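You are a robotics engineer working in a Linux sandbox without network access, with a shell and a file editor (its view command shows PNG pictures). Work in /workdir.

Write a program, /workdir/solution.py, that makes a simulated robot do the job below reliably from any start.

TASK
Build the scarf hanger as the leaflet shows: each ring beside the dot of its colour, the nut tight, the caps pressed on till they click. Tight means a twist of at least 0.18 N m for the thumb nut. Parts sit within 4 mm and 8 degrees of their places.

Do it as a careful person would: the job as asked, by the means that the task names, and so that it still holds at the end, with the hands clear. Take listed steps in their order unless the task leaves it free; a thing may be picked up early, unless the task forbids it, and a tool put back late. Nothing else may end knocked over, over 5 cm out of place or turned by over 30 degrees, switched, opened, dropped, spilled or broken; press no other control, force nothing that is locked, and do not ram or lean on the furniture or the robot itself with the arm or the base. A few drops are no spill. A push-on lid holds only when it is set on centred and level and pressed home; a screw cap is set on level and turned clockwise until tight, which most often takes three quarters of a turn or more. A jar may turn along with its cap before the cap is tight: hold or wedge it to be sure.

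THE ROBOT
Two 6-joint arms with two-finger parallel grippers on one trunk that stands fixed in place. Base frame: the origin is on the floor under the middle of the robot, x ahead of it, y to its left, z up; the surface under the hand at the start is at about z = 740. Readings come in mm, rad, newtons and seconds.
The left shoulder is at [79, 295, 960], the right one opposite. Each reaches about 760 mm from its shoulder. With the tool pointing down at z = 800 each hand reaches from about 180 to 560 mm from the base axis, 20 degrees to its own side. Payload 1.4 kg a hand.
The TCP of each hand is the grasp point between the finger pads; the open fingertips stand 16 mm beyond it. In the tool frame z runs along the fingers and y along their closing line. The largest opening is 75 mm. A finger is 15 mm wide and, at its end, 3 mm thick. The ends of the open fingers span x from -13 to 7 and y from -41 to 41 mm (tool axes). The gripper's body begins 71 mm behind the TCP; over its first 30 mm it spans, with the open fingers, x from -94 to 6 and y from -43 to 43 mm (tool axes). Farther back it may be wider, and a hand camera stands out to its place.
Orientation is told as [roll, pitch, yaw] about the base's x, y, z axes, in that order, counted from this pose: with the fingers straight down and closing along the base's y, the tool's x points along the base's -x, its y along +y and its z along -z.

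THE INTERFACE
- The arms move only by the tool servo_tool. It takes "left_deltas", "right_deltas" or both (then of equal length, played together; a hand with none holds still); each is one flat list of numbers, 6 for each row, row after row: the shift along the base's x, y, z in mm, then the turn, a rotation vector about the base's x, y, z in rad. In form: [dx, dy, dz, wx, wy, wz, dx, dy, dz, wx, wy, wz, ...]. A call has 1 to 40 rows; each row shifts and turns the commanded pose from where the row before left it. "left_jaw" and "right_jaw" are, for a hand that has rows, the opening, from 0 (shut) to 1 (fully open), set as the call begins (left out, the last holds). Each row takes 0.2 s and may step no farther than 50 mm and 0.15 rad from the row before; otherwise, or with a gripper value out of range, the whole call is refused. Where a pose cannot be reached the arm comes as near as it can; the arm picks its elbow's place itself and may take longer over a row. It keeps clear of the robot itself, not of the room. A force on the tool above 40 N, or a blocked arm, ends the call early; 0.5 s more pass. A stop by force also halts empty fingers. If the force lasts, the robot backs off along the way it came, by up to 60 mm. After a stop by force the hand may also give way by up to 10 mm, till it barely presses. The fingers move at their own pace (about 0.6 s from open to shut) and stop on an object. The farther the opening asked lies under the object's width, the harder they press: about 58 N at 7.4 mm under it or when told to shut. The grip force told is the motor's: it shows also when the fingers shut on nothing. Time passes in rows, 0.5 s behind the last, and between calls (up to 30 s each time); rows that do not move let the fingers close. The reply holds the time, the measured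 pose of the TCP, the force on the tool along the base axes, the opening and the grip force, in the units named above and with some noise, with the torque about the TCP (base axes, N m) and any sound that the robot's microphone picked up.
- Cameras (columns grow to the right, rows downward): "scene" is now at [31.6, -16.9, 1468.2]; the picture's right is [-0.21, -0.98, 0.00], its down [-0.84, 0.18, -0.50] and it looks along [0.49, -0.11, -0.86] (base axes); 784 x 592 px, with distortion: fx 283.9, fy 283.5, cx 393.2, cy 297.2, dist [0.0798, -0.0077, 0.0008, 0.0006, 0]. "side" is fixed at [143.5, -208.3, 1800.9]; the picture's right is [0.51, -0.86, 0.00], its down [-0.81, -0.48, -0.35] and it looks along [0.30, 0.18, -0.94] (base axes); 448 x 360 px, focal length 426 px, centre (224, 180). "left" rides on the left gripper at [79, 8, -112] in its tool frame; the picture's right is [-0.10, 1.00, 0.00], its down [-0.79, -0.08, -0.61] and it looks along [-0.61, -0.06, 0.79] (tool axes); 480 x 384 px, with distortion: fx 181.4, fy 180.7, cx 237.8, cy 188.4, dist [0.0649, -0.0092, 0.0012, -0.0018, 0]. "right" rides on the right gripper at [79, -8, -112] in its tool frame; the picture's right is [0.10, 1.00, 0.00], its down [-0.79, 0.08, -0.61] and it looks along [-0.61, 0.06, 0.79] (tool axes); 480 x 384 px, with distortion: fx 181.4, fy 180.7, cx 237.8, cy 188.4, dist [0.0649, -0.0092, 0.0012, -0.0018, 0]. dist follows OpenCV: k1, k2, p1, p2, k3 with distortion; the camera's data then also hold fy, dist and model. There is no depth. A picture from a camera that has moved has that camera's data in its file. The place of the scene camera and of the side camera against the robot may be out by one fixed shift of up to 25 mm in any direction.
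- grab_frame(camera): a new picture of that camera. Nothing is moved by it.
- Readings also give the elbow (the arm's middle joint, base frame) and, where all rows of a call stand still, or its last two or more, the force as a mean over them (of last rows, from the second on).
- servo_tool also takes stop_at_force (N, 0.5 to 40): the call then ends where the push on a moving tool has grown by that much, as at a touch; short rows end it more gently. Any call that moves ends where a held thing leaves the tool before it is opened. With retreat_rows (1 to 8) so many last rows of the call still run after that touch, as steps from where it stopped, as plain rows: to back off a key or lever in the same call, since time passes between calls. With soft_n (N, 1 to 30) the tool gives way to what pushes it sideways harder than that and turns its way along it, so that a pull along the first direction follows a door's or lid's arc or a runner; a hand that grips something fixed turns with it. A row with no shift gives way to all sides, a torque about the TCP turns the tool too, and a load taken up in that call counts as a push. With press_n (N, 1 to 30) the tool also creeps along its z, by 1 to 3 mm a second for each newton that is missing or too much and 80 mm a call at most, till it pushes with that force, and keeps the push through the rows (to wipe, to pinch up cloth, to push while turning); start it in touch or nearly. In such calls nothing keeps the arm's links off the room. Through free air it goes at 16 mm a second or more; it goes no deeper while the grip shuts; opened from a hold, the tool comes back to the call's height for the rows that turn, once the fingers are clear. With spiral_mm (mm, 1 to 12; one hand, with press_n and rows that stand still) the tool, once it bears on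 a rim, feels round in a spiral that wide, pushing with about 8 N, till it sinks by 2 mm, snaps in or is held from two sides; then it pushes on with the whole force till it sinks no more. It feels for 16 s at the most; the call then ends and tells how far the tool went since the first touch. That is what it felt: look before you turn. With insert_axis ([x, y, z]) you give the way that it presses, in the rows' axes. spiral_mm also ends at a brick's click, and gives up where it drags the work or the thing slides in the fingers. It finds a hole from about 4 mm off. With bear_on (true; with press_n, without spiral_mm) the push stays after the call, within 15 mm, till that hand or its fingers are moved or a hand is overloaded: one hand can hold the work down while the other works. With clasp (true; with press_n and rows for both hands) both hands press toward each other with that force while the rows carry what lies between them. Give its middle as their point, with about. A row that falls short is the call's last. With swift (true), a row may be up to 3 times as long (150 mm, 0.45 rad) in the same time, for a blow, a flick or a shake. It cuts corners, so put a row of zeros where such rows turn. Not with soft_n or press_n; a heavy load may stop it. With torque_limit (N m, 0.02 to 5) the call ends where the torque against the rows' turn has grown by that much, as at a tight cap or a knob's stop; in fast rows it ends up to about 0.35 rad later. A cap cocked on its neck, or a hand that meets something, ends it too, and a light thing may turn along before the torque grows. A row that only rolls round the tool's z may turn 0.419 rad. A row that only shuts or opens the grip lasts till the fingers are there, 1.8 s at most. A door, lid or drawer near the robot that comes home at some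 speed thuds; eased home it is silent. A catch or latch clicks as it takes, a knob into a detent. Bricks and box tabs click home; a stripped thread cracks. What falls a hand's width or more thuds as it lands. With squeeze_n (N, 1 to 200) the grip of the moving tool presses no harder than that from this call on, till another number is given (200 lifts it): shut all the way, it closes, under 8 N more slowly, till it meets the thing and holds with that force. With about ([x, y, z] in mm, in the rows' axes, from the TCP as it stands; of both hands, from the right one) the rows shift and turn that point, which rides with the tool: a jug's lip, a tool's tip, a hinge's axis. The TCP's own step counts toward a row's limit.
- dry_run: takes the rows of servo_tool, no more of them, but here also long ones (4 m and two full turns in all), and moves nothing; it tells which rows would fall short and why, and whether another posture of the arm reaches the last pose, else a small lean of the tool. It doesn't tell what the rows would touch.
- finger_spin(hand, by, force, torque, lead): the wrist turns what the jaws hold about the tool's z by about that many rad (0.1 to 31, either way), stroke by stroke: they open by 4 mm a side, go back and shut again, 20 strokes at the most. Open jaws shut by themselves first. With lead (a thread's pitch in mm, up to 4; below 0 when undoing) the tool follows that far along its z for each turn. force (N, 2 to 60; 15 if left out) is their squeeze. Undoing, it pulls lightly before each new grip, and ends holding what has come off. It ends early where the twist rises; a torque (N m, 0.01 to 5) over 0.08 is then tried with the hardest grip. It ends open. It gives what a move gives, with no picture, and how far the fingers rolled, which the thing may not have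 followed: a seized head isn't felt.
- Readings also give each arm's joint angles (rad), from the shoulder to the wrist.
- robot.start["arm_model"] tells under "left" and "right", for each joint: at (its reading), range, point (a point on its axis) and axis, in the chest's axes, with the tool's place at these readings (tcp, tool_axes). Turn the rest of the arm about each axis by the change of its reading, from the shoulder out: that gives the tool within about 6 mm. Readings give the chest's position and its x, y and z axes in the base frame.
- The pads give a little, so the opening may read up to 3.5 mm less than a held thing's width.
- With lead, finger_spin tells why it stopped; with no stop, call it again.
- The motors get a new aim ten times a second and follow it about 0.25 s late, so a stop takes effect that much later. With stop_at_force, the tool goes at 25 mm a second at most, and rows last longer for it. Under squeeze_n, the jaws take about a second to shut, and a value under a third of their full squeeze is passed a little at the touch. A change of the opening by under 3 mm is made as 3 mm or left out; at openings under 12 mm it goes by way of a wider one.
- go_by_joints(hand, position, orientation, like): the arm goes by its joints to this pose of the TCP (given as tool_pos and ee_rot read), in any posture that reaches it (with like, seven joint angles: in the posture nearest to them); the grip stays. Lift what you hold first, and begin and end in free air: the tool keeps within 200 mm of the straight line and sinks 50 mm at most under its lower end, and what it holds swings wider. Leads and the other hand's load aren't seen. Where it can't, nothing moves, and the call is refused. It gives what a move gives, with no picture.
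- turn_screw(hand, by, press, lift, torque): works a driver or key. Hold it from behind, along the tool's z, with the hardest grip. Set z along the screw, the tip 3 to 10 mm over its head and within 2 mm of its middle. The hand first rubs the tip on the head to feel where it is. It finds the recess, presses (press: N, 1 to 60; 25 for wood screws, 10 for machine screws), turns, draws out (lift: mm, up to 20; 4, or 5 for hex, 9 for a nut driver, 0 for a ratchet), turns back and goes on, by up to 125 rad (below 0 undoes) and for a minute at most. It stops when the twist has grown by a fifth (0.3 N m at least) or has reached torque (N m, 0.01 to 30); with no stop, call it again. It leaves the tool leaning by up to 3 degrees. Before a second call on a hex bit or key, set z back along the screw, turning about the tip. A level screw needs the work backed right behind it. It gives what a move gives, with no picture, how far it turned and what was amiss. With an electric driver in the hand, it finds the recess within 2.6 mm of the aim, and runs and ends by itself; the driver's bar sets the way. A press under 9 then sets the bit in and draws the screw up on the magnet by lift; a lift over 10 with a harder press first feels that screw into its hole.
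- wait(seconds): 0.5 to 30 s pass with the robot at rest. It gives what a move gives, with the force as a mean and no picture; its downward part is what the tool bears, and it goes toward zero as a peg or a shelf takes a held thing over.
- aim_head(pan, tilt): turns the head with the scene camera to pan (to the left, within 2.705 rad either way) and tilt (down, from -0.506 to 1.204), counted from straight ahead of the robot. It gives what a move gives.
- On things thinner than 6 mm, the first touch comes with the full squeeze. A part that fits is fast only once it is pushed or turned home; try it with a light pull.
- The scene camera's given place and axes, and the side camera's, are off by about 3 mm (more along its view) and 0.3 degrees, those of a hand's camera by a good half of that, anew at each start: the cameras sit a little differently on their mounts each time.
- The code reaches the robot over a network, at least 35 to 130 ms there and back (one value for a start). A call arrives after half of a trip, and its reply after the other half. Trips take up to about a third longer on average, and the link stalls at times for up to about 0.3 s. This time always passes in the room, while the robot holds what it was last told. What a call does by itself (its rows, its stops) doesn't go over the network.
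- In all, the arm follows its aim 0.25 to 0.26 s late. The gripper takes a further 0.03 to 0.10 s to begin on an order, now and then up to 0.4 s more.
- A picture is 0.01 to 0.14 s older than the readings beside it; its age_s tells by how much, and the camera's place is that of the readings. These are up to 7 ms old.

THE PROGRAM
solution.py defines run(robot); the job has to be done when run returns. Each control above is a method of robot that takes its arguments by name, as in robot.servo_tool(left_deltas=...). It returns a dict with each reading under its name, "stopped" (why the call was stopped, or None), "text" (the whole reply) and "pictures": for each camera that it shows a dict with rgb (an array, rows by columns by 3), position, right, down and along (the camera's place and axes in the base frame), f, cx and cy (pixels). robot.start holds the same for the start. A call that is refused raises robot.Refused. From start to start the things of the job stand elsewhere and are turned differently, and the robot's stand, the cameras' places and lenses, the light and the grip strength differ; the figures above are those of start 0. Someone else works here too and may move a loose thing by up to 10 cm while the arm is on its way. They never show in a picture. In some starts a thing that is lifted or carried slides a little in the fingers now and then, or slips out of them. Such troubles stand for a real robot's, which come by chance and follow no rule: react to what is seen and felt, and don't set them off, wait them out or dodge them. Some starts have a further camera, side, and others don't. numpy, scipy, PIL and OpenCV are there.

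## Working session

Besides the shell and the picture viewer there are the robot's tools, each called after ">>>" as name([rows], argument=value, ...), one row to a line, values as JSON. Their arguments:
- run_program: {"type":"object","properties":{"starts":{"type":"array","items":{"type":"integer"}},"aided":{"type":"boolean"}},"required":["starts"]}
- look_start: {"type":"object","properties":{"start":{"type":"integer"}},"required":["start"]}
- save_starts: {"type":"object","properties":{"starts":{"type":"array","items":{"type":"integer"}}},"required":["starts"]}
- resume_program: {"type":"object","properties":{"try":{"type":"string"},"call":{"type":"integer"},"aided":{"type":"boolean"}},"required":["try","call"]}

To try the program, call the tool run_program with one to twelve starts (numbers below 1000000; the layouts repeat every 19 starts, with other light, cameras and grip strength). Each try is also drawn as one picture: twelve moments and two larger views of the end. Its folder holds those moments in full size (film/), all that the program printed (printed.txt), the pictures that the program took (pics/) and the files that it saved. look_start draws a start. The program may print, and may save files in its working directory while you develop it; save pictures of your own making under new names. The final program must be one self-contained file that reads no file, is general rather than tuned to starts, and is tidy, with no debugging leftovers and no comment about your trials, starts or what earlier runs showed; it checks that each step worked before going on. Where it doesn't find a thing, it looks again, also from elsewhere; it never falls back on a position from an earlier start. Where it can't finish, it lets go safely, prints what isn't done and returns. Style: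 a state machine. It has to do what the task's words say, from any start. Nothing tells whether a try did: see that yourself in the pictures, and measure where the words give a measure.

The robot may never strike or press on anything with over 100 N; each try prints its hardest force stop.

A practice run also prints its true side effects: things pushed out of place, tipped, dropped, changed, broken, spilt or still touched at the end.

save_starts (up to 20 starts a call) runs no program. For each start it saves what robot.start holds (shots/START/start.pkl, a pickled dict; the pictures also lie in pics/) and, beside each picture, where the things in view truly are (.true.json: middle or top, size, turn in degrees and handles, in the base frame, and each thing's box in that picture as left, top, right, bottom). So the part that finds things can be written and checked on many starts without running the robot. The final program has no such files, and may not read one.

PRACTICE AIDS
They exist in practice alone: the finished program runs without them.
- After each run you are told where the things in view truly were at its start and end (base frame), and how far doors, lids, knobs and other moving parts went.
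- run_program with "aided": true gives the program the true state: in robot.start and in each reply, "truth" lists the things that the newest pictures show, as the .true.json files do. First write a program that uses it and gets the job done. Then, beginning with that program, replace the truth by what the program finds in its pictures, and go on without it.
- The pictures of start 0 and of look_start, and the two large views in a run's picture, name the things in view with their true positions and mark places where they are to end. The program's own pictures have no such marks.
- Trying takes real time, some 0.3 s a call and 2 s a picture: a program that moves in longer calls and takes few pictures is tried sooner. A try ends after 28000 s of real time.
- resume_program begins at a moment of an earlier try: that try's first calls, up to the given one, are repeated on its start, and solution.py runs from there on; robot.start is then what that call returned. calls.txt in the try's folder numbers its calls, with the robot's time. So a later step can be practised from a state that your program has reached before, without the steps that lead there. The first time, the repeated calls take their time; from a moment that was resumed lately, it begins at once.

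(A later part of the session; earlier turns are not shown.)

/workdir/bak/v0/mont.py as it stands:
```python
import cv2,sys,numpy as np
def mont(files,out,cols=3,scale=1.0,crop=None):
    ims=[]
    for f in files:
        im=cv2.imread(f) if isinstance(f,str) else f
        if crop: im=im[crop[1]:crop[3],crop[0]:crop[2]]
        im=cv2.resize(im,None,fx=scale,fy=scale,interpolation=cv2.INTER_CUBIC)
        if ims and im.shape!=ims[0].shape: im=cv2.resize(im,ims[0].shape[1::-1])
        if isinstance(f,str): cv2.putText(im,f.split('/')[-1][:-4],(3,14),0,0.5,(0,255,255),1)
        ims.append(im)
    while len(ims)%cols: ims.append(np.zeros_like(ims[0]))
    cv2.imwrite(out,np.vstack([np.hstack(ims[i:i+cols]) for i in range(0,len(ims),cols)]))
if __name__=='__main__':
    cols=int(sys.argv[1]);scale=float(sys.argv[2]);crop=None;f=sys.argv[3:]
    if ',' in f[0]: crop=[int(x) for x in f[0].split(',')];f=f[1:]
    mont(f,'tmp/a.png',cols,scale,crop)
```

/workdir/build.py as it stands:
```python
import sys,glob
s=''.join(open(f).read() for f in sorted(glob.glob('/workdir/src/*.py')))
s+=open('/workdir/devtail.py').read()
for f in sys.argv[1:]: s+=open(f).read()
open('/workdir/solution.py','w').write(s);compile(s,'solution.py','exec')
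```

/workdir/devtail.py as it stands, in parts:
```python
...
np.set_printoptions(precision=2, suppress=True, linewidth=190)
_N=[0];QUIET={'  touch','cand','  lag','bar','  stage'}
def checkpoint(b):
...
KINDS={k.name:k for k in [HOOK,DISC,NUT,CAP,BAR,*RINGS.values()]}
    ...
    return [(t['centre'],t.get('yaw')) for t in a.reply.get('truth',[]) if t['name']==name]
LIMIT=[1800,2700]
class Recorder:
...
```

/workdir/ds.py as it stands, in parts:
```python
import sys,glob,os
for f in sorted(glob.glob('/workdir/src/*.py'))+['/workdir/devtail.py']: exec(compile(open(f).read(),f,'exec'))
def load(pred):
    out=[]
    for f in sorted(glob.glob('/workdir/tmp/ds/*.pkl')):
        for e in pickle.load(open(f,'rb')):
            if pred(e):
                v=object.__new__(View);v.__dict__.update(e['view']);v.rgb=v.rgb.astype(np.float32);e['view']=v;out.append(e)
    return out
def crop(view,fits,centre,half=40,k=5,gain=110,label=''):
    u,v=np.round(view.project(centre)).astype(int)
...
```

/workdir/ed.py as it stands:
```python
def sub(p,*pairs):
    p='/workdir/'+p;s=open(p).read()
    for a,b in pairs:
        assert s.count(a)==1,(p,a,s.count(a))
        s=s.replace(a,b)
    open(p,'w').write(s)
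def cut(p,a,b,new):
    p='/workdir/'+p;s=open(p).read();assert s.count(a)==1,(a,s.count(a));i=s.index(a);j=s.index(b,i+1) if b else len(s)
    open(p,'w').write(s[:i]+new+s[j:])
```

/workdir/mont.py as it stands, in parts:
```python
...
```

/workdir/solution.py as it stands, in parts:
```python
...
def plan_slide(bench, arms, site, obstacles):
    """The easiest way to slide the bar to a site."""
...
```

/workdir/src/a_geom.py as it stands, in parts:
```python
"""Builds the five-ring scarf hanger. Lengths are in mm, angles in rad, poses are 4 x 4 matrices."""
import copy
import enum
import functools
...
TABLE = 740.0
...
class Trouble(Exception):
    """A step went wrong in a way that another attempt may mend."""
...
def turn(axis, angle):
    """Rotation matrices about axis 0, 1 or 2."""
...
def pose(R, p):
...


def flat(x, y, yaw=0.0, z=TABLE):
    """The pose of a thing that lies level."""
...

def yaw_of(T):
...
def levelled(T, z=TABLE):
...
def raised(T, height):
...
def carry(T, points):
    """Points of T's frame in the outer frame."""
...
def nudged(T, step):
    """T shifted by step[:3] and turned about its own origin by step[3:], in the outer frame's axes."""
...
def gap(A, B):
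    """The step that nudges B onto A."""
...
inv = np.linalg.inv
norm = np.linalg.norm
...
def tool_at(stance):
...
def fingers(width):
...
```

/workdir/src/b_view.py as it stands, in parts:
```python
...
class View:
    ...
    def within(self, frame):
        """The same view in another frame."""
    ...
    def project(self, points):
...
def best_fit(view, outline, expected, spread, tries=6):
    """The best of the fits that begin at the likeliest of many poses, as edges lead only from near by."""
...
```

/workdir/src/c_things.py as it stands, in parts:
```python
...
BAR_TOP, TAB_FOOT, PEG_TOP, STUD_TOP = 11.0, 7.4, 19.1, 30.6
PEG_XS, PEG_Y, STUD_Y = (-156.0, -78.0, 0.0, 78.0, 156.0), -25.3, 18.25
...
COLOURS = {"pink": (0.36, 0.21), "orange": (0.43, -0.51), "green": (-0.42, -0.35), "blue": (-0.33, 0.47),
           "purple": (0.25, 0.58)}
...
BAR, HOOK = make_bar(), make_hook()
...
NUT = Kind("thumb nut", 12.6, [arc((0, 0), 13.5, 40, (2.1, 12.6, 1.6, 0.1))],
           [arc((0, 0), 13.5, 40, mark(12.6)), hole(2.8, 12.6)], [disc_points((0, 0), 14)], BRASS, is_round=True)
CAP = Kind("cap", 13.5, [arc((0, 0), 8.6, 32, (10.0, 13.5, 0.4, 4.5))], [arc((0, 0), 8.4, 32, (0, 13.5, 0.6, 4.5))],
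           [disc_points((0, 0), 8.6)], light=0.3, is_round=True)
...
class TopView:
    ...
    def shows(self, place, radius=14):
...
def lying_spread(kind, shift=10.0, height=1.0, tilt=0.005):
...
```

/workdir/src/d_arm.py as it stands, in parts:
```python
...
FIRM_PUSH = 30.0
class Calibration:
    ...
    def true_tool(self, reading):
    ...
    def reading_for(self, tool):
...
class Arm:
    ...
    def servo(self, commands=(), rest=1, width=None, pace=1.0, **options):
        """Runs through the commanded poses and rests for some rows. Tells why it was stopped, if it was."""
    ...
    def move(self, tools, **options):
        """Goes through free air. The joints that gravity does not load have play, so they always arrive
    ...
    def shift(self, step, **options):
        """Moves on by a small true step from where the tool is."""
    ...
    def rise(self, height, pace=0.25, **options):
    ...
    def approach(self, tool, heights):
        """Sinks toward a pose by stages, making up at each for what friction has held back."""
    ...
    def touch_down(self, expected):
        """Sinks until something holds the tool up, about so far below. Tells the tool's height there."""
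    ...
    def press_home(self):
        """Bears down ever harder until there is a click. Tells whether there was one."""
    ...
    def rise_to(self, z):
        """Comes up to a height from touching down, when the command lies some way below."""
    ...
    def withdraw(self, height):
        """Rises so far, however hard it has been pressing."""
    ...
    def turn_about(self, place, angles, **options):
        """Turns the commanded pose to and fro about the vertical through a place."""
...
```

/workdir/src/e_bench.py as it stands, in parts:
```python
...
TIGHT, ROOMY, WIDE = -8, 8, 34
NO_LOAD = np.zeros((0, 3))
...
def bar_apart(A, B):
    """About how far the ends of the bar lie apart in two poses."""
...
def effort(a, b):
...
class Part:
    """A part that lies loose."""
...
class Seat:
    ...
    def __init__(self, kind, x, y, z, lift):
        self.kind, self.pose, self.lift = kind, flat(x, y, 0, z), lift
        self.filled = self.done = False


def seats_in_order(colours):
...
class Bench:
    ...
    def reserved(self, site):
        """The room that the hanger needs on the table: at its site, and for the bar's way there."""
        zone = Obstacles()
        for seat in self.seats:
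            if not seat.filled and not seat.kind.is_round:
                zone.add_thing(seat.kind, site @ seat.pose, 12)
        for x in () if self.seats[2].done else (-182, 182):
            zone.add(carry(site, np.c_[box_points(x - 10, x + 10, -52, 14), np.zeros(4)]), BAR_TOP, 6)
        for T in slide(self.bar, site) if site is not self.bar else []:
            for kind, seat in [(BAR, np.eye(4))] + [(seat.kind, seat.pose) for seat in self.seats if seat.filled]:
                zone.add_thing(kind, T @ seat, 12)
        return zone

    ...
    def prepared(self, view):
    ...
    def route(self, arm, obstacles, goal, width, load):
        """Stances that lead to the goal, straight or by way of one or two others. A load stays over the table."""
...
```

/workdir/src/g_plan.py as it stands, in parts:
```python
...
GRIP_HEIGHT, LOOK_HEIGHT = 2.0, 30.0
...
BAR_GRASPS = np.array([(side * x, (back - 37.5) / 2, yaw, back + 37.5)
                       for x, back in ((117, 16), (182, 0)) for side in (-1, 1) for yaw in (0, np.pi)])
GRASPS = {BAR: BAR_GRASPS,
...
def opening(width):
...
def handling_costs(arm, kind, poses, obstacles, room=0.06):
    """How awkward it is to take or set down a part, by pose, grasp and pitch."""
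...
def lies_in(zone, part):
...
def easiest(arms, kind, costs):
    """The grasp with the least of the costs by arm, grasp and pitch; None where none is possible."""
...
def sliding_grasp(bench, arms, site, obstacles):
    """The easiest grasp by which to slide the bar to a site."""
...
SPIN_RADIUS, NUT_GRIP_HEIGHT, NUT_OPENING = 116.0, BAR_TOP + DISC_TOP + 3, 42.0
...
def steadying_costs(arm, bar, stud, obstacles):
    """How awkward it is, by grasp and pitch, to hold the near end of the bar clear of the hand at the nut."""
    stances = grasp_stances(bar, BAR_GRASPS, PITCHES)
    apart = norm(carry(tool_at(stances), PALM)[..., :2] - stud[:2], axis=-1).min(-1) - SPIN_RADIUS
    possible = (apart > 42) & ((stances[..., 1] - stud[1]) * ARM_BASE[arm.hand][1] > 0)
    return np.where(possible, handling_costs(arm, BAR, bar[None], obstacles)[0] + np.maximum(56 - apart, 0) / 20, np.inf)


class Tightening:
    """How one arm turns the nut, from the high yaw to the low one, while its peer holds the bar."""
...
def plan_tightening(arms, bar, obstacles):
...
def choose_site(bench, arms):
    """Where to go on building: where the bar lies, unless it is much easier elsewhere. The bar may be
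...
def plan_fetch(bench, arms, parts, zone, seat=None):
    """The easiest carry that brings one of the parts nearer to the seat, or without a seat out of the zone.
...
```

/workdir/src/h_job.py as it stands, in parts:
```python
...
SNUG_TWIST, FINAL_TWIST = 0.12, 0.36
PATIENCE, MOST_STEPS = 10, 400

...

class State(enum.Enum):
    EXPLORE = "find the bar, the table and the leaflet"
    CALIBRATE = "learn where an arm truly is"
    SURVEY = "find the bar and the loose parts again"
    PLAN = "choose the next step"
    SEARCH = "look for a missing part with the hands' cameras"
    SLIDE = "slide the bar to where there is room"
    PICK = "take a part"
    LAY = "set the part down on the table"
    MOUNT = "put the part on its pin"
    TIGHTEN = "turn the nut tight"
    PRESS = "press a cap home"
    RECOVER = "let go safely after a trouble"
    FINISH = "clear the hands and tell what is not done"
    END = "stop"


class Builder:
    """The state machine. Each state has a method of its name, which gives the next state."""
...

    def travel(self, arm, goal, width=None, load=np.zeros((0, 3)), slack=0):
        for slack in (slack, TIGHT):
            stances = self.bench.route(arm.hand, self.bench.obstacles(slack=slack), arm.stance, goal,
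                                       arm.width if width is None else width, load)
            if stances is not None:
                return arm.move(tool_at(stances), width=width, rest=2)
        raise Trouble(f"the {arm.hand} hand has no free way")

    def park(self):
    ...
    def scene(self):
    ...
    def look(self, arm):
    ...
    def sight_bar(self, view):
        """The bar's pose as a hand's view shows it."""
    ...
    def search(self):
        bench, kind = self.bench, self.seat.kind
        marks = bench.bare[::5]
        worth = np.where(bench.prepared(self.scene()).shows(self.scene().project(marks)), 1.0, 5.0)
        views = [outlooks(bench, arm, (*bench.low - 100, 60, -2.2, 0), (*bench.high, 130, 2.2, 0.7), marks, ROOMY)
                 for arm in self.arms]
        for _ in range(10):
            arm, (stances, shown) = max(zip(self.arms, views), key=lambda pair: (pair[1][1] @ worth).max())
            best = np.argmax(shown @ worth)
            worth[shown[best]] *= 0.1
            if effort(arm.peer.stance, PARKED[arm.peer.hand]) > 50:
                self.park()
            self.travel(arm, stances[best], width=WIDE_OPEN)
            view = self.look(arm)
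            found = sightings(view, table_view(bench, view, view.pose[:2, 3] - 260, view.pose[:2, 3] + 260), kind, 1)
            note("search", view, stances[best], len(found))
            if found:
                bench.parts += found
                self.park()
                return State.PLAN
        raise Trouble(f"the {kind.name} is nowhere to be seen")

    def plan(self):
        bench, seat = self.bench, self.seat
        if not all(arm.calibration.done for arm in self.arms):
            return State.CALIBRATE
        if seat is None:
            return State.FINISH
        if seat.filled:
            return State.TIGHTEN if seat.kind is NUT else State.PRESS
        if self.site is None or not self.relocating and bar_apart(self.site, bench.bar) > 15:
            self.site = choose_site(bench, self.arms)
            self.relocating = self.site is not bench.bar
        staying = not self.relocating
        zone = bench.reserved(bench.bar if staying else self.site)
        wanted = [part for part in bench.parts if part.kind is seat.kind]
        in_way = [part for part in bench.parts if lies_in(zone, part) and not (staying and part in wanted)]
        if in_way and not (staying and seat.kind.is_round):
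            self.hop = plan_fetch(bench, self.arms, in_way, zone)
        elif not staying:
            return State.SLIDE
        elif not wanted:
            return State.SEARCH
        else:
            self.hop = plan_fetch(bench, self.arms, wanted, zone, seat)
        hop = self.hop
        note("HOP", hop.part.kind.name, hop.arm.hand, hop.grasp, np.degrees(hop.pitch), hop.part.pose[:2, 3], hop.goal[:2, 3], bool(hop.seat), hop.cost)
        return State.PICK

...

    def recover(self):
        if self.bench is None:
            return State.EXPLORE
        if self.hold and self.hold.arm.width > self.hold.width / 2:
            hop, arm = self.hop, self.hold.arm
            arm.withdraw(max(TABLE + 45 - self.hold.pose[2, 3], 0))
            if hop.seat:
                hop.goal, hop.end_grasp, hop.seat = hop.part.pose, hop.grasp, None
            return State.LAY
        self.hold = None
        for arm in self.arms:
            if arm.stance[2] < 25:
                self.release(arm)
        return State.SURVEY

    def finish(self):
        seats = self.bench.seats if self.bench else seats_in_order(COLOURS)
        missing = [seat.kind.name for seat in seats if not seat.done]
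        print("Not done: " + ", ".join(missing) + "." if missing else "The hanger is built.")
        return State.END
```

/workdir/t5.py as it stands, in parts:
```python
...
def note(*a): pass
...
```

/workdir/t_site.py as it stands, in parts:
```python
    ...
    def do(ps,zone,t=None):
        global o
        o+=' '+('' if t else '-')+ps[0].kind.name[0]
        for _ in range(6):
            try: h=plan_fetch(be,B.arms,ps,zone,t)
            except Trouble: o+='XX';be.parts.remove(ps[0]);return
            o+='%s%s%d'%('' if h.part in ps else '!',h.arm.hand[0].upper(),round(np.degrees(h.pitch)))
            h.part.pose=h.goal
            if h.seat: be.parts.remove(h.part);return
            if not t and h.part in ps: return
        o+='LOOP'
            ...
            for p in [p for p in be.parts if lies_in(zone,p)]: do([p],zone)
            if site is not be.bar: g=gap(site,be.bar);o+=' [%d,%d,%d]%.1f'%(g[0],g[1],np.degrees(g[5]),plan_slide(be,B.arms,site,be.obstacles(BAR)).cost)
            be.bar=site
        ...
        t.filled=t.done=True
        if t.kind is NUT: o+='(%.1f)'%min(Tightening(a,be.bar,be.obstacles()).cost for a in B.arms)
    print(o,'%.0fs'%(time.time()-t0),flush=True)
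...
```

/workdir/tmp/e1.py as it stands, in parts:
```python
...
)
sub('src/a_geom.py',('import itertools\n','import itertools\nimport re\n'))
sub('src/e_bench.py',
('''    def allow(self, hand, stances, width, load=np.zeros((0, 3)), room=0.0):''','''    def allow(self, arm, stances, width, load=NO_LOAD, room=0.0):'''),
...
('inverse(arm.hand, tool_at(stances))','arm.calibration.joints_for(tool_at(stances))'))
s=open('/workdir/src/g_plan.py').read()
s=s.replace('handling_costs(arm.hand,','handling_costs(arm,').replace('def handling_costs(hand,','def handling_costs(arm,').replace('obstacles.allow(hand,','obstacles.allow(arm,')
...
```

```bash
cd /workdir && cat > t10.py <<'EOF'
from ds import *
import collections
E=load(lambda e:e['who'] in('follow','__init__'))
groups=collections.OrderedDict()
cur=None
for e in E:
    if e['who']=='__init__': cur=[];groups[(e['run'],e['call'],e['kind'])]=cur
    if cur is not None: cur.append(e)
for key,g in groups.items():
    k=KINDS[key[2]]
    if len(g)<2: continue
    out=k.outline-np.r_[g[0]['shift'],np.zeros(9)]
    f0=best_fit(g[0]['view'],out,g[0]['expected'],g[0]['spread'])
    rel=inv(g[0]['view'].pose)@f0.pose
    s=''
    for e in g[1:5]:
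        exp=e['view'].pose@rel
        sp=np.array([0.9,0.3,1.5,0.003,0.01,0.01] if k.is_round else [1.2,0.25,1.5,0.012,0.035,0.02])
        f=best_fit(e['view'],out,exp,sp);d=gap(f.pose,exp)
        s+=' [%4.1f %4.1f %4.1f]%.2f'%(*d[:3],f.share)
    print(key[0][-7:],key[2][:6].ljust(6),s)
EOF
python3 t10.py
```

```text
start20 hook    [-0.6 -0.1 -0.5]0.72 [-0.6  0.0 -0.5]0.67 [-0.5 -0.0 -0.4]0.64 [-0.7 -0.1 -0.4]0.72
start20 clamp   [-0.0  0.0 -0.0]0.75 [-0.2  0.0  0.0]0.73 [-0.0 -0.0 -0.2]0.65 [-0.2  0.0 -0.0]0.67
start20 thumb   [-1.5  0.1  2.1]0.68 [-1.4  0.1  2.0]0.71 [-1.6  0.2  2.3]0.66 [-1.6  0.2  2.3]0.69
start20 pink r  [-0.4  0.1 -0.1]0.81 [-0.5  0.2 -0.3]0.87 [-0.4  0.1 -0.2]0.86 [-0.4  0.1 -0.1]0.82
start20 orange  [ 0.3 -0.3 -0.4]0.68 [ 0.0 -0.3  0.0]0.66 [ 0.1 -0.3 -0.0]0.65 [-0.0 -0.3  0.1]0.65
start20 green   [-0.1 -0.0 -0.0]0.76 [ 0.0 -0.0 -0.1]0.73 [-0.2 -0.1 -0.1]0.67 [-0.4 -0.1 -0.1]0.69
start20 blue r  [-0.4  0.1  0.5]0.74 [-0.1  0.2  0.2]0.74 [ 0.1  0.1  0.0]0.76 [-0.0  0.1  0.3]0.84
start20 purple  [ 0.7  0.1 -0.9]0.58 [ 0.0 -0.1  0.7]0.58 [ 0.5  0.1 -0.5]0.61 [ 0.1 -0.2  0.6]0.62
start20 cap     [-0.2  0.2 -0.1]0.80 [-0.2  0.1 -0.0]0.76 [-0.2  0.2  0.0]0.88
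start20 cap     [-0.5  0.2 -0.6]0.64 [-0.4  0.1 -0.4]0.61
start20 cap     [-0.2  0.2 -0.0]0.84 [-0.2  0.1  0.1]0.92 [-0.1  0.2 -0.0]0.92 [-0.1  0.1  0.0]0.88
start20 cap     [-0.2  0.1  0.0]0.65 [-0.2  0.1  0.1]0.74
start20 cap     [-0.5  0.0 -0.3]0.77 [-0.5  0.0 -0.2]0.86
start20 cap     [-0.2  0.0  0.0]0.87 [-0.2  0.0  0.0]0.91 [-0.2  0.1 -0.1]0.91 [-0.2  0.0  0.0]0.87
start20 cap     [-0.4  0.1 -0.1]0.76
start20 cap     [-0.1  0.2 -0.2]0.68
start20 cap     [-0.4  0.0 -0.2]0.86 [-0.4  0.0 -0.1]0.95 [-0.3  0.0 -0.1]0.76 [-0.4  0.0 -0.2]0.95
start20 cap     [-0.4  0.1  0.2]0.78 [-0.3  0.1  0.2]0.70
start20 cap     [-0.3  0.2  0.3]0.72 [-0.2  0.0  0.8]0.39 [-0.2  0.0  0.8]0.68 [-0.3  0.1  1.3]0.62
start20 cap     [-0.4 -0.0  0.1]0.87 [-0.5 -0.0  0.4]0.76 [-0.4 -0.0  0.2]0.77 [-0.5 -0.0  0.3]0.77
start20 cap     [-0.2 -0.0  0.6]0.90 [-0.2  0.1  0.5]0.81 [-0.2  0.1 -0.1]0.71 [-0.2  0.0 -0.1]0.52
start23 hook    [-0.1 -0.1  0.3]0.78 [-0.1 -0.1  0.3]0.80 [-0.1 -0.0  0.3]0.76 [-0.1 -0.0  0.3]0.83
start23 clamp   [ 0.1 -0.0 -0.1]0.74 [ 0.2  0.0 -0.3]0.84 [ 0.3  0.0 -0.3]0.82 [ 0.3  0.0 -0.3]0.84
start23 thumb   [-1.2  0.0  1.9]0.74 [-1.1  0.2  1.8]0.81 [-1.1  0.2  1.8]0.78 [-1.4  0.1  2.2]0.74
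start26 hook    [-0.6 -0.0 -0.2]0.82 [-0.5 -0.0 -0.4]0.81 [-0.4 -0.1 -0.4]0.82 [-0.4 -0.1 -0.4]0.82
start26 clamp   [ 1.5 -0.2 -1.0]0.80 [ 1.5 -0.2 -1.1]0.87 [ 1.3 -0.1 -0.8]0.81 [ 1.6 -0.2 -1.1]0.87
start26 thumb   [-0.3 -0.2  0.3]0.78 [-0.6 -0.0  0.8]0.70 [-1.0  0.2  1.4]0.79 [-1.3  0.2  1.9]0.74
start27 hook    [-0.1 -0.3  0.0]0.56 [ 0.0 -0.1 -0.4]0.63 [-0.2 -0.1 -0.0]0.57 [-0.3 -0.1  0.2]0.59
start27 clamp   [-0.2  0.1 -0.0]0.65 [-0.4  0.1  0.4]0.66 [-0.6  0.1  0.5]0.58 [ 0.3  0.0 -0.7]0.59
start27 thumb   [-1.0  0.0 -1.3]0.41 [-1.2 -0.1 -1.1]0.64 [-1.0 -0.0 -1.3]0.61 [-1.0  0.0 -1.4]0.57
```

```bash
cd /workdir && sed -i 's/sp=np.array(\[0.9,0.3,1.5,0.003,0.01,0.01\] if/sp=np.array([2.5,0.3,0.1,0.003,0.01,0.01] if/; s/if len(g)<2: continue/if len(g)<2 or not k.is_round: continue/' t10.py && python3 t10.py; awk '/^HOP thumb/{f=1} f{print; n++} n>24{exit}' runs/025_start27/printed.txt | cut -c1-150
```

```text
start20 clamp   [-0.1  0.0  0.0]0.71 [-0.2 -0.0 -0.0]0.67 [-0.1 -0.0  0.0]0.65 [-0.2  0.0  0.0]0.62
start20 thumb   [-0.0  0.0  0.0]0.82 [ 0.0  0.0  0.0]0.84 [ 0.0  0.0  0.0]0.87 [ 0.1  0.0  0.0]0.85
start20 cap     [-0.3  0.2  0.0]0.80 [-0.2  0.1  0.0]0.76 [-0.2  0.2  0.0]0.88
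start20 cap     [-0.8  0.2 -0.0]0.50 [-0.6  0.1 -0.0]0.70
start20 cap     [-0.2  0.1  0.0]0.80 [-0.2  0.1  0.0]0.92 [-0.2  0.2  0.0]0.92 [-0.1  0.1  0.0]0.78
start20 cap     [-0.2  0.1  0.0]0.57 [-0.2  0.0  0.0]0.65
start20 cap     [-0.7  0.0  0.0]0.73 [-0.6  0.0  0.0]0.86
start20 cap     [-0.2  0.0  0.0]0.87 [-0.2  0.0  0.0]0.91 [-0.2  0.1  0.0]0.91 [-0.2  0.1  0.0]0.95
start20 cap     [-0.4  0.1  0.0]0.76
start20 cap     [-0.3  0.3 -0.0]0.72
start20 cap     [-0.5  0.0  0.0]0.90 [-0.5  0.0  0.0]0.90 [-0.4  0.0  0.0]0.77 [-0.5  0.0  0.0]0.82
start20 cap     [-0.3  0.1  0.0]0.79 [-0.2  0.1  0.0]0.83
start20 cap     [-0.2  0.3  0.0]0.80 [ 0.5  0.3  0.0]0.42 [ 0.3  0.2  0.0]0.50 [ 0.6  0.2  0.0]0.46
start20 cap     [-0.3 -0.0  0.0]0.86 [-0.0  0.1  0.0]0.57 [-0.4  0.0  0.0]0.71 [-0.3 -0.0  0.0]0.73
start20 cap     [ 0.1  0.0  0.0]0.82 [ 0.1  0.1  0.0]0.71 [-0.2  0.1  0.0]0.70 [-5.1  0.3 -0.0]0.22
start23 clamp   [ 0.1 -0.0 -0.0]0.74 [ 0.0  0.0 -0.0]0.86 [ 0.0  0.1 -0.0]0.78 [ 0.0  0.0 -0.0]0.78
start23 thumb   [ 0.1 -0.1  0.0]0.83 [ 0.0  0.1  0.0]0.77 [ 0.1  0.1  0.0]0.77 [ 0.0 -0.1  0.0]0.82
start26 clamp   [ 0.1 -0.1 -0.1]0.79 [ 0.1 -0.0 -0.0]0.68 [ 0.2  0.0 -0.0]0.70 [ 0.2 -0.1 -0.1]0.77
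start26 thumb   [-0.1 -0.3  0.0]0.78 [-0.1 -0.2  0.0]0.75 [-0.0  0.2  0.0]0.85 [ 0.0  0.2  0.0]0.95
start27 clamp   [-0.1  0.1 -0.0]0.58 [-0.2  0.1  0.0]0.62 [-0.2  0.0  0.0]0.65 [-0.2  0.1 -0.0]0.50
start27 thumb   [-2.0  0.1 -0.0]0.48 [-1.9 -0.1 -0.0]0.56 [-1.9 -0.0 -0.0]0.59 [-2.0  0.1 -0.0]0.49
HOP thumb nut left [ 0.    0.    0.52 28.  ] 0.00 [487.94 250.37] [417.19   1.87] True 1.00
== 157 PICK 295s real 210
pick thumb nut n44/0.69 p[488.11 250.76 739.2 ] r[-0.01  0.03 -0.  ] sw-0.11 [ 0.17  0.4  -0.8  -0.    0.    0.  ]
shut [-0.84 -0.79] 1.10 -0.51 25.10
grip n26/0.60 p[548.69 -25.74 739.55] r[ -0.01   0.01 -29.86] sw-0.14 [ 0.67  0.04  0.06 -0.    0.   -0.  ] 25.10
== 169 MOUNT 313s real 222
grip n11/0.25 p[ 374.51 -184.03  782.95] r[ -0.07  -0.27 -29.86] sw0.12 [-2.53  0.1  -0.   -0.   -0.   -0.  ] 25.00
slid [2.53 0.1  0.  ] [ 0.01 -0.03  0.  ]
sight [ 0.49  0.45 22.91] [-0.08 -0.26 -0.  ]
grip n17/0.39 p[ 375.22 -183.22  777.9 ] r[  0.1   -0.09 -29.86] sw0.03 [ 0.06 -0.06  0.    0.   -0.    0.  ] 25.00
slid [2.5  0.07 0.  ] [ 0.   -0.09  0.  ]
sight [ 0.98  2.65 17.75] [ 0.06 -0.05  0.  ]
grip n13/0.28 p[ 374.02 -183.57  776.08] r[  0.01  -0.17 -29.86] sw0.31 [-0.17  0.04  0.01  0.   -0.    0.  ] 25.00
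slid [2.59 0.09 0.  ] [-0.   -0.12  0.  ]
sight [-0.14  0.14 16.02] [-0.02 -0.14 -0.  ]
grip n17/0.38 p[ 373.69 -183.51  775.2 ] r[  0.16  -0.22 -29.86] sw0.20 [-0.19  0.05  0.01 -0.   -0.   -0.  ] 25.00
slid [ 2.69  0.12 -0.01] [ 0.  -0.2  0. ]
sight [-0.43  0.18 15.7 ] [ 0.11 -0.16  0.  ]
grip n19/0.41 p[ 373.96 -184.2   775.11] r[  0.13   0.07 -29.86] sw-0.05 [ 0.39 -0.08  0.01  0.    0.   -0.  ] 25.00
slid [ 2.49  0.08 -0.01] [ 0.   -0.17  0.  ]
sight [-0.24  0.28 15.71] [ 0.15  0.03 -0.  ]
grip n21/0.48 p[ 374.16 -184.21  774.99] r[ -0.05   0.39 -29.86] sw-0.26 [ 0.53  0.   -0.01  0.    0.01  0.  ] 25.00
slid [ 2.23  0.08 -0.01] [-0.    0.03  0.  ]
sight [ 0.08  0.23 15.56] [ 0.06  0.21 -0.  ]
grip n18/0.41 p[ 374.29 -184.27  774.9 ] r[ -0.06   0.41 -29.86] sw-0.14 [ 0.17 -0.07  0.    0.    0.    0.  ] 25.00
```

```bash
cd /workdir && cat > tmp/e2.py <<'EOF'
import sys;sys.path.insert(0,'/workdir')
from ed import *
P='src/h_job.py'
sub('src/a_geom.py',('import copy\n','import contextlib\nimport copy\n'))
sub('src/e_bench.py',('self.filled = self.done = False','self.filled = self.checked = self.done = False'))
cut(P,'PATIENCE, MOST_STEPS','class State','''PATIENCE, MOST_STEPS = 10, 300


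class Hold:
    """A part in a hand. Its grip is its pose in the tool's frame."""

    def __init__(self, grasp, lying, view):
        self.arm, self.kind, self.width = grasp.arm, grasp.kind, grasp.arm.width
        self.pivot = flat(*grasp.spot[:2], 0, 0)
        self.outline = self.kind.outline - np.r_[grasp.spot[:2], np.zeros(9)]
        self.grip = inv(self.arm.tool) @ lying
        self.grip[1, 3] -= (self.grip @ self.pivot)[1, 3]
        self.grip = self.first_grip = self.fitted(view, [2.0, 0.4, 0.2, 0.003, 0.003, 0.09])

    @property
    def pose(self):
        return self.arm.tool @ self.grip

    @property
    def lost(self):
        return self.arm.width < self.width / 2

    def load(self):
        rim = self.kind.rim[::4, :2]
        return carry(self.grip, np.c_[rim, np.zeros(len(rim))])

    def fitted(self, view, spread):
        """The grip that a view shows. The spread is along the pads, across them and upward."""
        spread = np.array(spread) * [1, 1, 1, 1, 1, 0.01 if self.kind.is_round else 1]
        frame = flat(0, 0, self.arm.stance[3], 0)
        fit = best_fit(view.within(frame), self.outline, inv(frame) @ self.pose @ self.pivot, spread)
        note("grip", fit, view.within(frame), gap(fit.pose, inv(frame) @ self.pose @ self.pivot)[:3], self.arm.width)
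        return inv(self.arm.tool) @ frame @ fit.pose @ inv(self.pivot) if fit.share > 0.25 else self.grip

    def follow(self, view):
        """Keeps up with the part as it settles in the fingers. A picture cannot tell whether it slid along
        them or down, so one that has slid has to be taken anew."""
        spread = [2.5, 0.3, 0.1, 0.003, 0.01, 1] if self.kind.is_round else [2.0, 0.25, 0.5, 0.012, 0.035, 0.02]
        step = gap(self.fitted(view, spread), self.grip)
        self.grip = nudged(self.grip, step * (0.5 if self.kind.is_round and norm(step[:3]) < 1.2 else 1))
        slid = gap(self.grip @ self.pivot, self.first_grip @ self.pivot)
        note("slid", slid[:3], np.degrees(slid[3:]))
        if self.lost or norm(slid[:3]) > (1.4 if self.kind.is_round else 2.5) or norm(slid[3:]) > 0.14:
            raise Trouble(f"the {self.kind.name} has slid in the fingers")


''')
sub(P,('''    TIGHTEN = "turn''','''    INSPECT = "see that the part sits in its seat"
    TIGHTEN = "turn'''),
('''    def travel(self, arm, goal, width=None, load=np.zeros((0, 3)), slack=0):
        for slack in (slack, TIGHT):
            stances = self.bench.route(arm.hand, self.bench.obstacles(slack=slack), arm.stance, goal,
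                                       arm.width if width is None else width, load)
            if stances is not None:
                return arm.move(tool_at(stances), width=width, rest=2)
''','''    def travel(self, arm, goal, width=None, load=NO_LOAD, slack=0):
        for attempt, slack in enumerate((slack, TIGHT, TIGHT, TIGHT)):
            obstacles = self.bench.obstacles(slack=slack)
            stances = self.bench.route(arm, obstacles, goal, arm.width if width is None else width, load)
            if stances is not None:
                arm.move(tool_at(stances), width=width, rest=2)
                if effort(arm.stance, goal) < 35:
                    return
            elif attempt in (1, 2):
                arm.shift([-8, 0, 25, 0, 0, 0], pace=0.25)
'''),
('''        worth = np.where(bench.prepared(self.scene()).shows(self.scene().project(marks)), 1.0, 5.0)
''','''        view = bench.prepared(self.scene())
        worth = np.where(view.shows(view.project(marks)), 1.0, 5.0)
'''))
cut(P,'        if seat.filled:\n            return State.TIGHTEN','    def recover','''        if seat.filled and not seat.checked:
            return State.INSPECT
        if seat.filled and seat.kind is CAP:
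            return State.PRESS
        if seat.filled and np.isfinite(plan_tightening(self.arms, bench.bar, bench.obstacles(BAR)).cost):
            return State.TIGHTEN
        if self.site is None or not self.relocating and bar_apart(self.site, bench.bar) > 15:
            self.site = choose_site(bench, self.arms)
            self.relocating = self.site is not bench.bar
        staying = not self.relocating
        zone = bench.reserved(bench.bar if staying else self.site)
        wanted = [part for part in bench.parts if part.kind is seat.kind]
        in_way = [part for part in bench.parts if lies_in(zone, part) and not (staying and part in wanted)]
        if in_way and (seat.filled or not staying or not seat.kind.is_round):
            self.hop = plan_fetch(bench, self.arms, in_way, zone)
        elif not staying:
            return State.SLIDE
        elif seat.filled:
            self.site = None
            raise Trouble("the nut is out of reach")
        elif not wanted:
            return State.SEARCH
        else:
            self.hop = plan_fetch(bench, self.arms, wanted, zone, seat)
        hop = self.hop
        note("HOP", hop.part.kind.name, hop.grasp.arm.hand, hop.grasp.spot, np.degrees(hop.grasp.pitch), hop.part.pose[:2, 3], hop.goal[:2, 3], bool(hop.seat), hop.cost)
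        return State.PICK

    # -------- handling

    def reach_over(self, grasp, lying):
        """Brings the open hand over a thing and looks at it."""
        self.travel(grasp.arm, grasp.stance(lying, LOOK_HEIGHT), width=opening(grasp.width))
        return self.look(grasp.arm)

    def take(self, grasp, lying):
        """Closes the fingers on what lies under them. Tells how high the table is there."""
        arm, tool = grasp.arm, tool_at(grasp.stance(lying))
        arm.approach(tool, (16, 9, 3))
        floor = arm.touch_down(3 + GRIP_HEIGHT)
        height = arm.stance[2]
        if height > 5:
            raise Trouble(f"a finger has landed on something beside the {grasp.kind.name}")
        arm.rise_to(floor + GRIP_HEIGHT)
        arm.servo(width=0, rest=4)
        note("shut", gap(arm.tool, tool)[:2], arm.tool[2, 3] - floor, height, arm.width)
        if not -4.5 < arm.width - grasp.width < 3:
            raise Trouble(f"the fingers did not close on the {grasp.kind.name}")
        return TABLE + height

    def release(self, arm):
        arm.servo(width=arm.width + 14, rest=3, squeeze_n=200)
        self.hold = None
        arm.withdraw(32)

    def slide(self):
        bench = self.bench
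        grasp = sliding_grasp(bench, self.arms, self.site, bench.obstacles(BAR))
        if grasp is None:
            self.site = None
            raise Trouble("no hand can take the bar")
        arm = grasp.arm
        self.sight_bar(self.reach_over(grasp, bench.bar))
        self.take(grasp, bench.bar)
        for _ in range(3):
            self.sight_bar(self.look(arm))
            note("slide", gap(self.site, bench.bar))
            if bar_apart(self.site, bench.bar) < 5:
                break
            grip = inv(bench.bar) @ arm.calibration.true_tool(arm.command)
            if arm.servo(arm.calibration.reading_for(slide(bench.bar, self.site) @ grip), pace=0.2, rest=2):
                raise Trouble("the bar does not slide")
            bench.bar = self.site
        self.relocating = False
        self.release(arm)
        return State.SURVEY

    def pick(self):
        grasp, part = self.hop.grasp, self.hop.part
        view, kind = self.reach_over(grasp, part.pose), part.kind
        fit = best_fit(view, kind.outline, part.pose, lying_spread(kind, 4, 1.5))
        note("pick", kind.name, fit, view, gap(fit.pose, part.pose)[:3])
        if fit.share < 0.4:
            self.bench.parts.remove(part)
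            raise Trouble(f"the {kind.name} is not where it was")
        part.pose = levelled(fit.pose)
        floor = self.take(grasp, part.pose)
        sight = carry(fit.pose, [kind.middle])[0] - view.pose[:3, 3]
        lying = nudged(levelled(fit.pose, fit.pose[2, 3]), np.r_[sight / sight[2] * (floor - fit.pose[2, 3]), 0, 0, 0])
        self.bench.parts.remove(part)
        self.hold = Hold(grasp, lying, self.look(grasp.arm))
        grasp.arm.rise(30)
        return State.MOUNT if self.hop.seat else State.LAY

    def carry_to(self, lift):
        hold = self.hold
        if not hold.lost:
            self.travel(hold.arm, self.hop.end_grasp.stance(self.hop.goal, lift), load=hold.load())
        if hold.lost:
            raise Trouble(f"the {hold.kind.name} has slipped out of the fingers")

    def set_down(self):
        hold, arm = self.hold, self.hold.arm
        arm.touch_down(hold.pose[2, 3] - TABLE - 2)
        arm.rise_to(arm.tool[2, 3] + 0.7)
        self.bench.parts.append(Part(hold.kind, levelled(hold.pose)))
        self.release(arm)

    def lay(self):
        self.carry_to(26)
        self.set_down()
        return State.SURVEY

    # -------- mounting

    def sight_seat(self):
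        """Where the held part has to go, by a new picture of it and of the bar."""
        hold, view = self.hold, self.look(self.hold.arm)
        hold.follow(view)
        bar = self.sight_bar(view)
        x, y, z = (bar @ self.seat.pose)[:3, 3]
        goal = flat(x, y, yaw_of(hold.pose if hold.kind.is_round else bar), z)
        note("sight", gap(hold.pose, goal)[:3], np.degrees(gap(hold.pose, goal)[3:]))
        return goal

    def hover(self, goal, offset):
        """Brings the held part's hole just over its pin, and tells where its seat is."""
        hold, arm = self.hold, self.hold.arm
        for stage in range(6):
            miss = gap(raised(goal, self.seat.lift + 2.5), hold.pose)[:3] + np.r_[offset, 0]
            if norm(miss[:2]) < 0.4 + 0.12 * stage and miss[2] > -2:
                break
            if miss[2] > 1.2:
                arm.rise_to(arm.tool[2, 3] + miss[2] + 1)
            else:
                arm.shift(np.r_[0.7 * miss[:2], min(miss[2], 0) * 0.7, 0, 0, 0], pace=0.1)
            goal = self.sight_seat()
        return goal

    def comes_free(self, height):
        """Lifts the held part off its pin. Where the bar comes along, sets both down again."""
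        arm = self.hold.arm
        before = (self.sight_bar(self.look(arm)) @ self.seat.pose)[2, 3]
        arm.rise_to(arm.tool[2, 3] + height)
        lifted = (self.sight_bar(self.look(arm)) @ self.seat.pose)[2, 3] - before
        note("lifted", lifted)
        if lifted > 2.5:
            arm.touch_down(lifted - 1)
        return lifted <= 2.5

    def thread(self):
        """Puts the held part's hole over its pin, trying again where it lands on the pin's tip."""
        hold, arm, lift = self.hold, self.hold.arm, self.seat.lift

        def depth():
            return goal[2, 3] + lift - hold.pose[2, 3]

        arm.move([raised(self.sight_seat() @ inv(hold.grip), lift + 7)])
        for attempt in range(10):
            goal = self.hover(self.sight_seat(), 0.4 * np.sqrt(max(attempt - 1, 0)) * turn(2, 2.4 * attempt)[:2, 0])
            arm.rise(depth() - 6.5, pace=0.06, rest=2)
            note("SUNK", attempt, depth(), gap(hold.pose, goal)[:2], arm.push)
            if depth() < 3 and hold.kind.is_round:
                arm.turn_about(hold.pose[:3, 3], [0.2, -0.2, 0], rest=2)
                note("TWISTED", depth(), gap(hold.pose, goal)[:2], arm.push)
            goal = self.sight_seat()
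            note("DEPTH", depth(), gap(hold.pose, goal)[:2])
            if depth() > 3 and norm(gap(hold.pose, goal)[:2]) < 3 or not self.comes_free(max(depth(), 0) + 4):
                return goal
        raise Trouble(f"the {hold.kind.name} does not go on its pin")

    def mount(self):
        hold, arm, seat = self.hold, self.hold.arm, self.seat
        self.carry_to(seat.lift + 12)
        clicks = arm.clicks
        goal = self.thread()
        if seat.kind is CAP:
            seat.done = arm.clicks > clicks or arm.press_home()
        elif seat.kind is not NUT:
            arm.touch_down(hold.pose[2, 3] - goal[2, 3])
            note("DOWN", gap(hold.pose, goal), arm.push)
            if hold.pose[2, 3] - goal[2, 3] > 2:
                arm.turn_about(goal[:3, 3], [0.1, -0.1, 0], rest=2)
                arm.touch_down(0)
                note("DOWN2", gap(hold.pose, goal), arm.push)
        arm.rise_to(arm.tool[2, 3] + 0.7)
        self.release(arm)
        seat.filled = True
        return self.succeeded() if seat.done else State.INSPECT

    def succeeded(self):
        self.setbacks = 0
        return State.SURVEY

    def seat_fit(self, view):
        """The fit of the newest part in its seat, and how far off it sits."""
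        seat, bar = self.seat, self.sight_bar(view)
        fit = best_fit(view, seat.kind.outline, bar @ seat.pose, np.array([0.7, 0.7, 3, 0.04, 0.04, 0.04]))
        note("SEATED", seat.kind.name, fit, view, gap(inv(bar) @ fit.pose, seat.pose))
        return fit, gap(inv(bar) @ fit.pose, seat.pose)

    def inspect(self):
        seat, grasp = self.seat, self.hop.end_grasp
        stance = grasp.stance(self.bench.bar @ seat.pose, LOOK_HEIGHT)
        if effort(grasp.arm.stance, stance) > 40:
            self.travel(grasp.arm, stance)
        fit, off = self.seat_fit(self.look(grasp.arm))
        loose = seat.kind in (NUT, CAP)
        if (fit.share < 0.4 or norm(off[:2]) > 3 or off[2] > (seat.lift if loose else 2.7)
                or abs(off[5]) > 0.1 and not seat.kind.is_round):
            seat.filled = False
            self.bench.parts += [Part(seat.kind, levelled(fit.pose))] * (not seat.kind.is_round)
            raise Trouble(f"the {seat.kind.name} does not sit in its seat")
        seat.checked, seat.done = True, not loose
        return State.SURVEY if loose else self.succeeded()

    def press(self):
        bench, seat = self.bench, self.seat
        costs = [handling_costs(arm, CAP, (bench.bar @ seat.pose)[None], bench.obstacles())[0] for arm in self.arms]
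        grasp = easiest(self.arms, CAP, costs)
        if grasp is None:
            raise Trouble("the cap is out of reach")
        arm = grasp.arm
        self.travel(arm, grasp.stance(bench.bar @ seat.pose, LOOK_HEIGHT), width=0)
        self.sight_bar(self.look(arm))
        arm.approach(tool_at(grasp.stance(bench.bar @ seat.pose, CAP.height)), (12, 7, 3))
        clicked, firm = arm.press_home(), arm.push > 0.8 * FIRM_PUSH
        height = arm.stance[2]
        arm.withdraw(32)
        if not (clicked or firm and abs(height - BAR_TOP - CAP.height) < 3):
            raise Trouble("the cap does not click")
        seat.done = True
        return self.succeeded()

    def stroke(self, plan, nut, idle, snug):
        """Takes the nut and turns it, in one sweep while it runs free and by small steps once it is snug.
        Tells how hard it came to turn."""
        arm = plan.arm

        def commands(first, last):
            yaws = np.linspace(first, last, int(abs(last - first) / 0.12) + 2)[1:]
            return arm.calibration.reading_for(tool_at([(*nut[:2], nut[2] - TABLE + 3, yaw, 0) for yaw in yaws]))

        arm.servo(commands(arm.stance[3], plan.high), rest=2, pace=1.0 if idle else 0.2)
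        if effort(arm.stance, np.r_[nut[:2], NUT_GRIP_HEIGHT, plan.high, 0]) > 20:
            raise Trouble("the hand does not get to the nut")
        arm.servo(width=0, rest=6, squeeze_n=200 if snug else 15)
        if not 22 < arm.width < 31:
            raise Trouble("the fingers did not close on the nut")
        twist = 0.0
        if snug:
            for yaw in np.arange(plan.high, plan.low + 0.07, -0.07)[:14]:
                arm.servo(commands(yaw, yaw - 0.07), rest=3)
                twist = arm.twist - np.median(idle or [0.05])
                note("twist", arm.stance, twist, arm.peer.stance)
                if twist > FINAL_TWIST:
                    break
        elif arm.servo(commands(plan.high, plan.low), rest=2, torque_limit=SNUG_TWIST):
            twist = SNUG_TWIST
        else:
            idle.append(arm.twist)
        note("stroke", arm.stance, arm.twist, twist, arm.peer.stance)
        arm.servo(width=NUT_OPENING, rest=3, squeeze_n=200)
        return twist

    def tighten(self):
        bench, seat = self.bench, self.seat
        plan = plan_tightening(self.arms, bench.bar, bench.obstacles(BAR))
        arm, helper, idle, twist = plan.arm, plan.arm.peer, [], 0.0
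        self.travel(arm, np.r_[plan.stud[:2], 55, plan.high, 0], width=NUT_OPENING)
        self.sight_bar(self.look(arm))
        if norm(carry(bench.bar, [[0, STUD_Y, 0]])[0] - plan.stud) > 10:
            raise Trouble("the bar has moved")
        self.travel(helper, plan.steadying.stance(bench.bar, LOOK_HEIGHT), width=opening(plan.steadying.width))
        self.take(plan.steadying, bench.bar)
        nut = (self.sight_bar(self.look(arm)) @ seat.pose)[:3, 3]
        arm.move(tool_at([(*nut[:2], NUT_GRIP_HEIGHT + 16, plan.high, 0)]))
        for _ in range(8 + int(50 / (plan.high - plan.low))):
            twist = self.stroke(plan, nut, idle, twist >= SNUG_TWIST)
            if twist > FINAL_TWIST:
                break
        arm.withdraw(32)
        self.release(helper)
        if twist <= FINAL_TWIST or self.seat_fit(self.look(arm))[1][2] > 4.5:
            self.setbacks += 2
            raise Trouble("the nut does not come down tight")
        seat.done, self.site = True, None
        return self.succeeded()

    # -------- troubles and the end

''')
cut(P,'    def recover',None,'''    def recover(self):
        if self.bench is None:
            return State.EXPLORE
        hold, hop = self.hold, self.hop
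        if hold and not hold.lost:
            seat, hop.seat = hop.seat, None
            if seat and hold.kind is NUT and norm(gap(hold.pose, self.bench.bar @ seat.pose)[:3]) < seat.lift + 4:
                if not self.comes_free(8):
                    seat.filled = True
                    self.release(hold.arm)
                    return State.INSPECT
            hold.arm.withdraw(max(TABLE + 45 - hold.pose[2, 3], 0))
            hop.goal, hop.end_grasp = hop.part.pose, hop.grasp
            return State.LAY
        self.hold = None
        for arm in self.arms:
            if arm.stance[2] < 28:
                self.release(arm)
        return State.SURVEY

    def finish(self):
        with contextlib.suppress(Trouble, self.robot.Refused):
            if self.hold:
                self.set_down()
            if self.bench:
                self.park()
        seats = self.bench.seats if self.bench else seats_in_order(COLOURS)
        missing = [seat.kind.name for seat in seats if not seat.done]
        print("Not done: " + ", ".join(missing) + "." if missing else "The hanger is built.")
        return State.END
''')
EOF
python3 tmp/e2.py && cat > xa.py <<'EOF'
def run(robot):
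    try: Builder(Recorder(robot)).run()
    except Exception: traceback.print_exc(file=__import__('sys').stdout)
    print('\n'*3)
EOF
python3 - <<'EOF'
import sys;sys.path.insert(0,'/workdir')
from ed import *
sub('t_site.py',("h.arm.hand[0].upper(),round(np.degrees(h.pitch))","h.grasp.arm.hand[0].upper(),round(np.degrees(h.grasp.pitch))"),
("o+=' [%d,%d,%d]%.1f'%(g[0],g[1],np.degrees(g[5]),plan_slide(be,B.arms,site,be.obstacles(BAR)).cost)","sg=sliding_grasp(be,B.arms,site,be.obstacles(BAR));o+=' [%d,%d,%d]%s'%(g[0],g[1],np.degrees(g[5]),sg and (sg.spot[0],round(np.degrees(sg.pitch))))"),
("o+='(%.1f)'%min(Tightening(a,be.bar,be.obstacles()).cost for a in B.arms)","tp=plan_tightening(B.arms,be.bar,be.obstacles(BAR));o+='(%.1f %s %.1f %s)'%(tp.cost,tp.arm.hand[0],tp.high-tp.low,tp.steadying and round(np.degrees(tp.steadying.pitch)))"))
EOF
python3 build.py xa.py; (timeout 550 python3 t_site.py 0 1 2 3 4 5 6 7 8 9 > tmp/s1.txt 2>&1 &  timeout 550 python3 t_site.py 10 11 12 13 14 15 16 17 18 > tmp/s2.txt 2>&1; wait); cat tmp/s1.txt tmp/s2.txt
```

```text
0 [-20,-35,2](np.float64(-117.0), 0) hL0R24 cL32R0 tL40R0(0.8 r 3.8 40) pR0 oR16L0 gR0 bR0 pR0 cL0 cL0 cL0 cL0R0 cL0R0 16s
1 -cL0 -cL0 [-70,35,2](np.float64(-117.0), 0) hL0 cL32L0 tL0(0.6 l 3.9 47) pR0L0 oR0 gR0 bR0 pR0 cL0 cL0 cL0 cL0 cL0 16s
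2 -tL0 [20,-35,0](np.float64(-117.0), 0) hL0 cL40L0 tL0(0.8 l 3.9 40) pR0 oR8 gL0 bR0L0 pR0L0 cL0 cL0 cL0 cL0 cL0 14s
3 [-20,0,-11](np.float64(117.0), 0) hL0 cL24 tL0(0.8 r 3.7 40) pR0R16 oR32R16 gR16 bR24L16 pR24L0 cL0R0 cL0R0 cL0R0 cL0 cL0 23s
4 hL16 cL32L0 tL0(0.8 l 3.9 40) pR0 oR0 gR0 bR0 pR0 cL0 cL0 cL0 cL0 cL0 4s
5 [10,0,-19](np.float64(-117.0), 0) hL16R24R16 cL24 tL24(0.6 r 3.8 47) pR8 oR32R0 gR0 bR0 pR0 cL0 cL0 cL0 cL24 cL0R16 12s
6 -gR0 [-40,-70,0](np.float64(117.0), 0) hL8R24R16 cL0R24 tL24R0(0.6 r 3.8 47) pR32L0 o!R8R47L0 gR0 bR0 pR0 cL0 cL0R0 cL0R0 cL0R0 cL32R0 27s
7 [20,0,7](np.float64(-117.0), 0) hL16 cL24 tL0(0.6 r 3.8 47) pR8 oR8R0 gR0 bR0 pR0 cL0 cL0 cL0 cL0 cL0 11s
8 -cL32 hL0 cL0 tL0(0.8 l 3.8 40) [-30,0,-2](np.float64(117.0), 0) pR0 oR16 gR0L0 bR0L0 pR0L0 cL0R0 cL0 cL0 cL0 cL0 20s
9 -gR0 -cL0 [-60,0,3](np.float64(-117.0), 0) hL0L24 cL32R0 tL0(0.6 r 3.8 47) pR8 oR24L0 gR0 bR0 pR0 cL0 cL0 cL0 cL16 cL0R0 15s
10 [-40,0,-9](np.float64(-117.0), 0) hL0L0 cL0 tL40L0(0.6 l 3.8 47) -gR0 [40,-70,0](np.float64(-117.0), 0) pR0 oR32R0 gR0 bR0 pR0 cL0 cL0 cL0 cL0 cL0R0 10s
11 hL24R16R16 cL0R0 tL16R0(0.6 r 3.8 47) pR0 oR32L0 gR0 bR0 pR0 cL0 cL0 cL16 cL0R0 cL0R0 8s
12 [0,0,21](np.float64(-117.0), 0) hL0 cL40R0 tL0R0(0.6 r 3.8 47) pR24R0 oR32R0 gR16 bR16 pR0L16 cL0R0 cL0R0 cL0R0 cL0R0 cL0 26s
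13 -gR0 [10,-70,4](np.float64(-117.0), 0) hL32 cL32 tL24(0.8 r 3.8 40) pR32R0 oR32L0 gR0 bR0 pR0 cL0 cL0 cL0 cL24 cL0R16 14s
14 -cL0 [-20,0,0](np.float64(-117.0), 0) hL0L16 cL0 tL0(0.6 r 3.8 47) pR0 oR16 gR0 bR0 pR0 cL0 cL0 cL0 cL0 cL24 13s
15 -pR0 -cL0 [70,-35,-2](np.float64(117.0), 0) hL0L0 cL47R0 tL0(0.6 r 3.8 47) pR0 oR0 gR0 bR0L0 pR0L0 cL0R0 cL16 cL0 cL0 cL0 21s
16 hL32 cL24 tL16(0.6 r 3.7 47) pR0 oR24R0 gR0 bR0 pR0 cL0 cL0 cL0 cL0R0 cL0R0 7s
17 -cL0 -tL16 -cL0 [60,-35,-4](np.float64(117.0), 0) hL8L0 cL0 tL0(0.8 r 3.8 40) pR0 oR16R0 gR0 bR8 pR0L8 cL0R0 cL0R0 cL0 cL0 cL0 24s
18 [-20,-35,-13](np.float64(117.0), 0) hL0R0 cL40R0 tL0R0(0.6 r 3.8 47) pR40R16 oR32R8 gR8 bR0 pR16 cR16 cL0R0 cL0R0 cL0R0 cL0 24s
```

```bash
cd /workdir && python3 - <<'EOF'
import sys;sys.path.insert(0,'/workdir')
from ed import *
sub('src/g_plan.py',('((117, 16), (182, 0))','((117, 16), (185, -1))'),('np.maximum(56 - apart, 0) / 20','np.maximum(48 - apart, 0) / 10'))
sub('src/e_bench.py',('(-182, 182)','(-185, 185)'))
sub('devtail.py',('LIMIT=[1800,2700]','LIMIT=[1800,4200]'),("QUIET={'  touch','cand','  lag','bar','  stage'}","QUIET={'  touch','cand','  lag','bar','  stage'}"))
EOF
python3 build.py xa.py; timeout 500 python3 t_site.py 4 11 | cut -c1-100; python3 -m pyflakes solution.py 2>/dev/null | head
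```

```text
4 hL16 cL32L0 tL0(0.3 l 3.9 40) pR0 oR0 gR0 bR0 pR0 cL0 cL0 cL0 cL0 cL0 3s
11 hL24R16R16 cL0R0 tL16R0(0.3 r 3.8 40) pR0 oR32L0 gR0 bR0 pR0 cL0 cL0 cL16 cL0R0 cL0R0 8s
```

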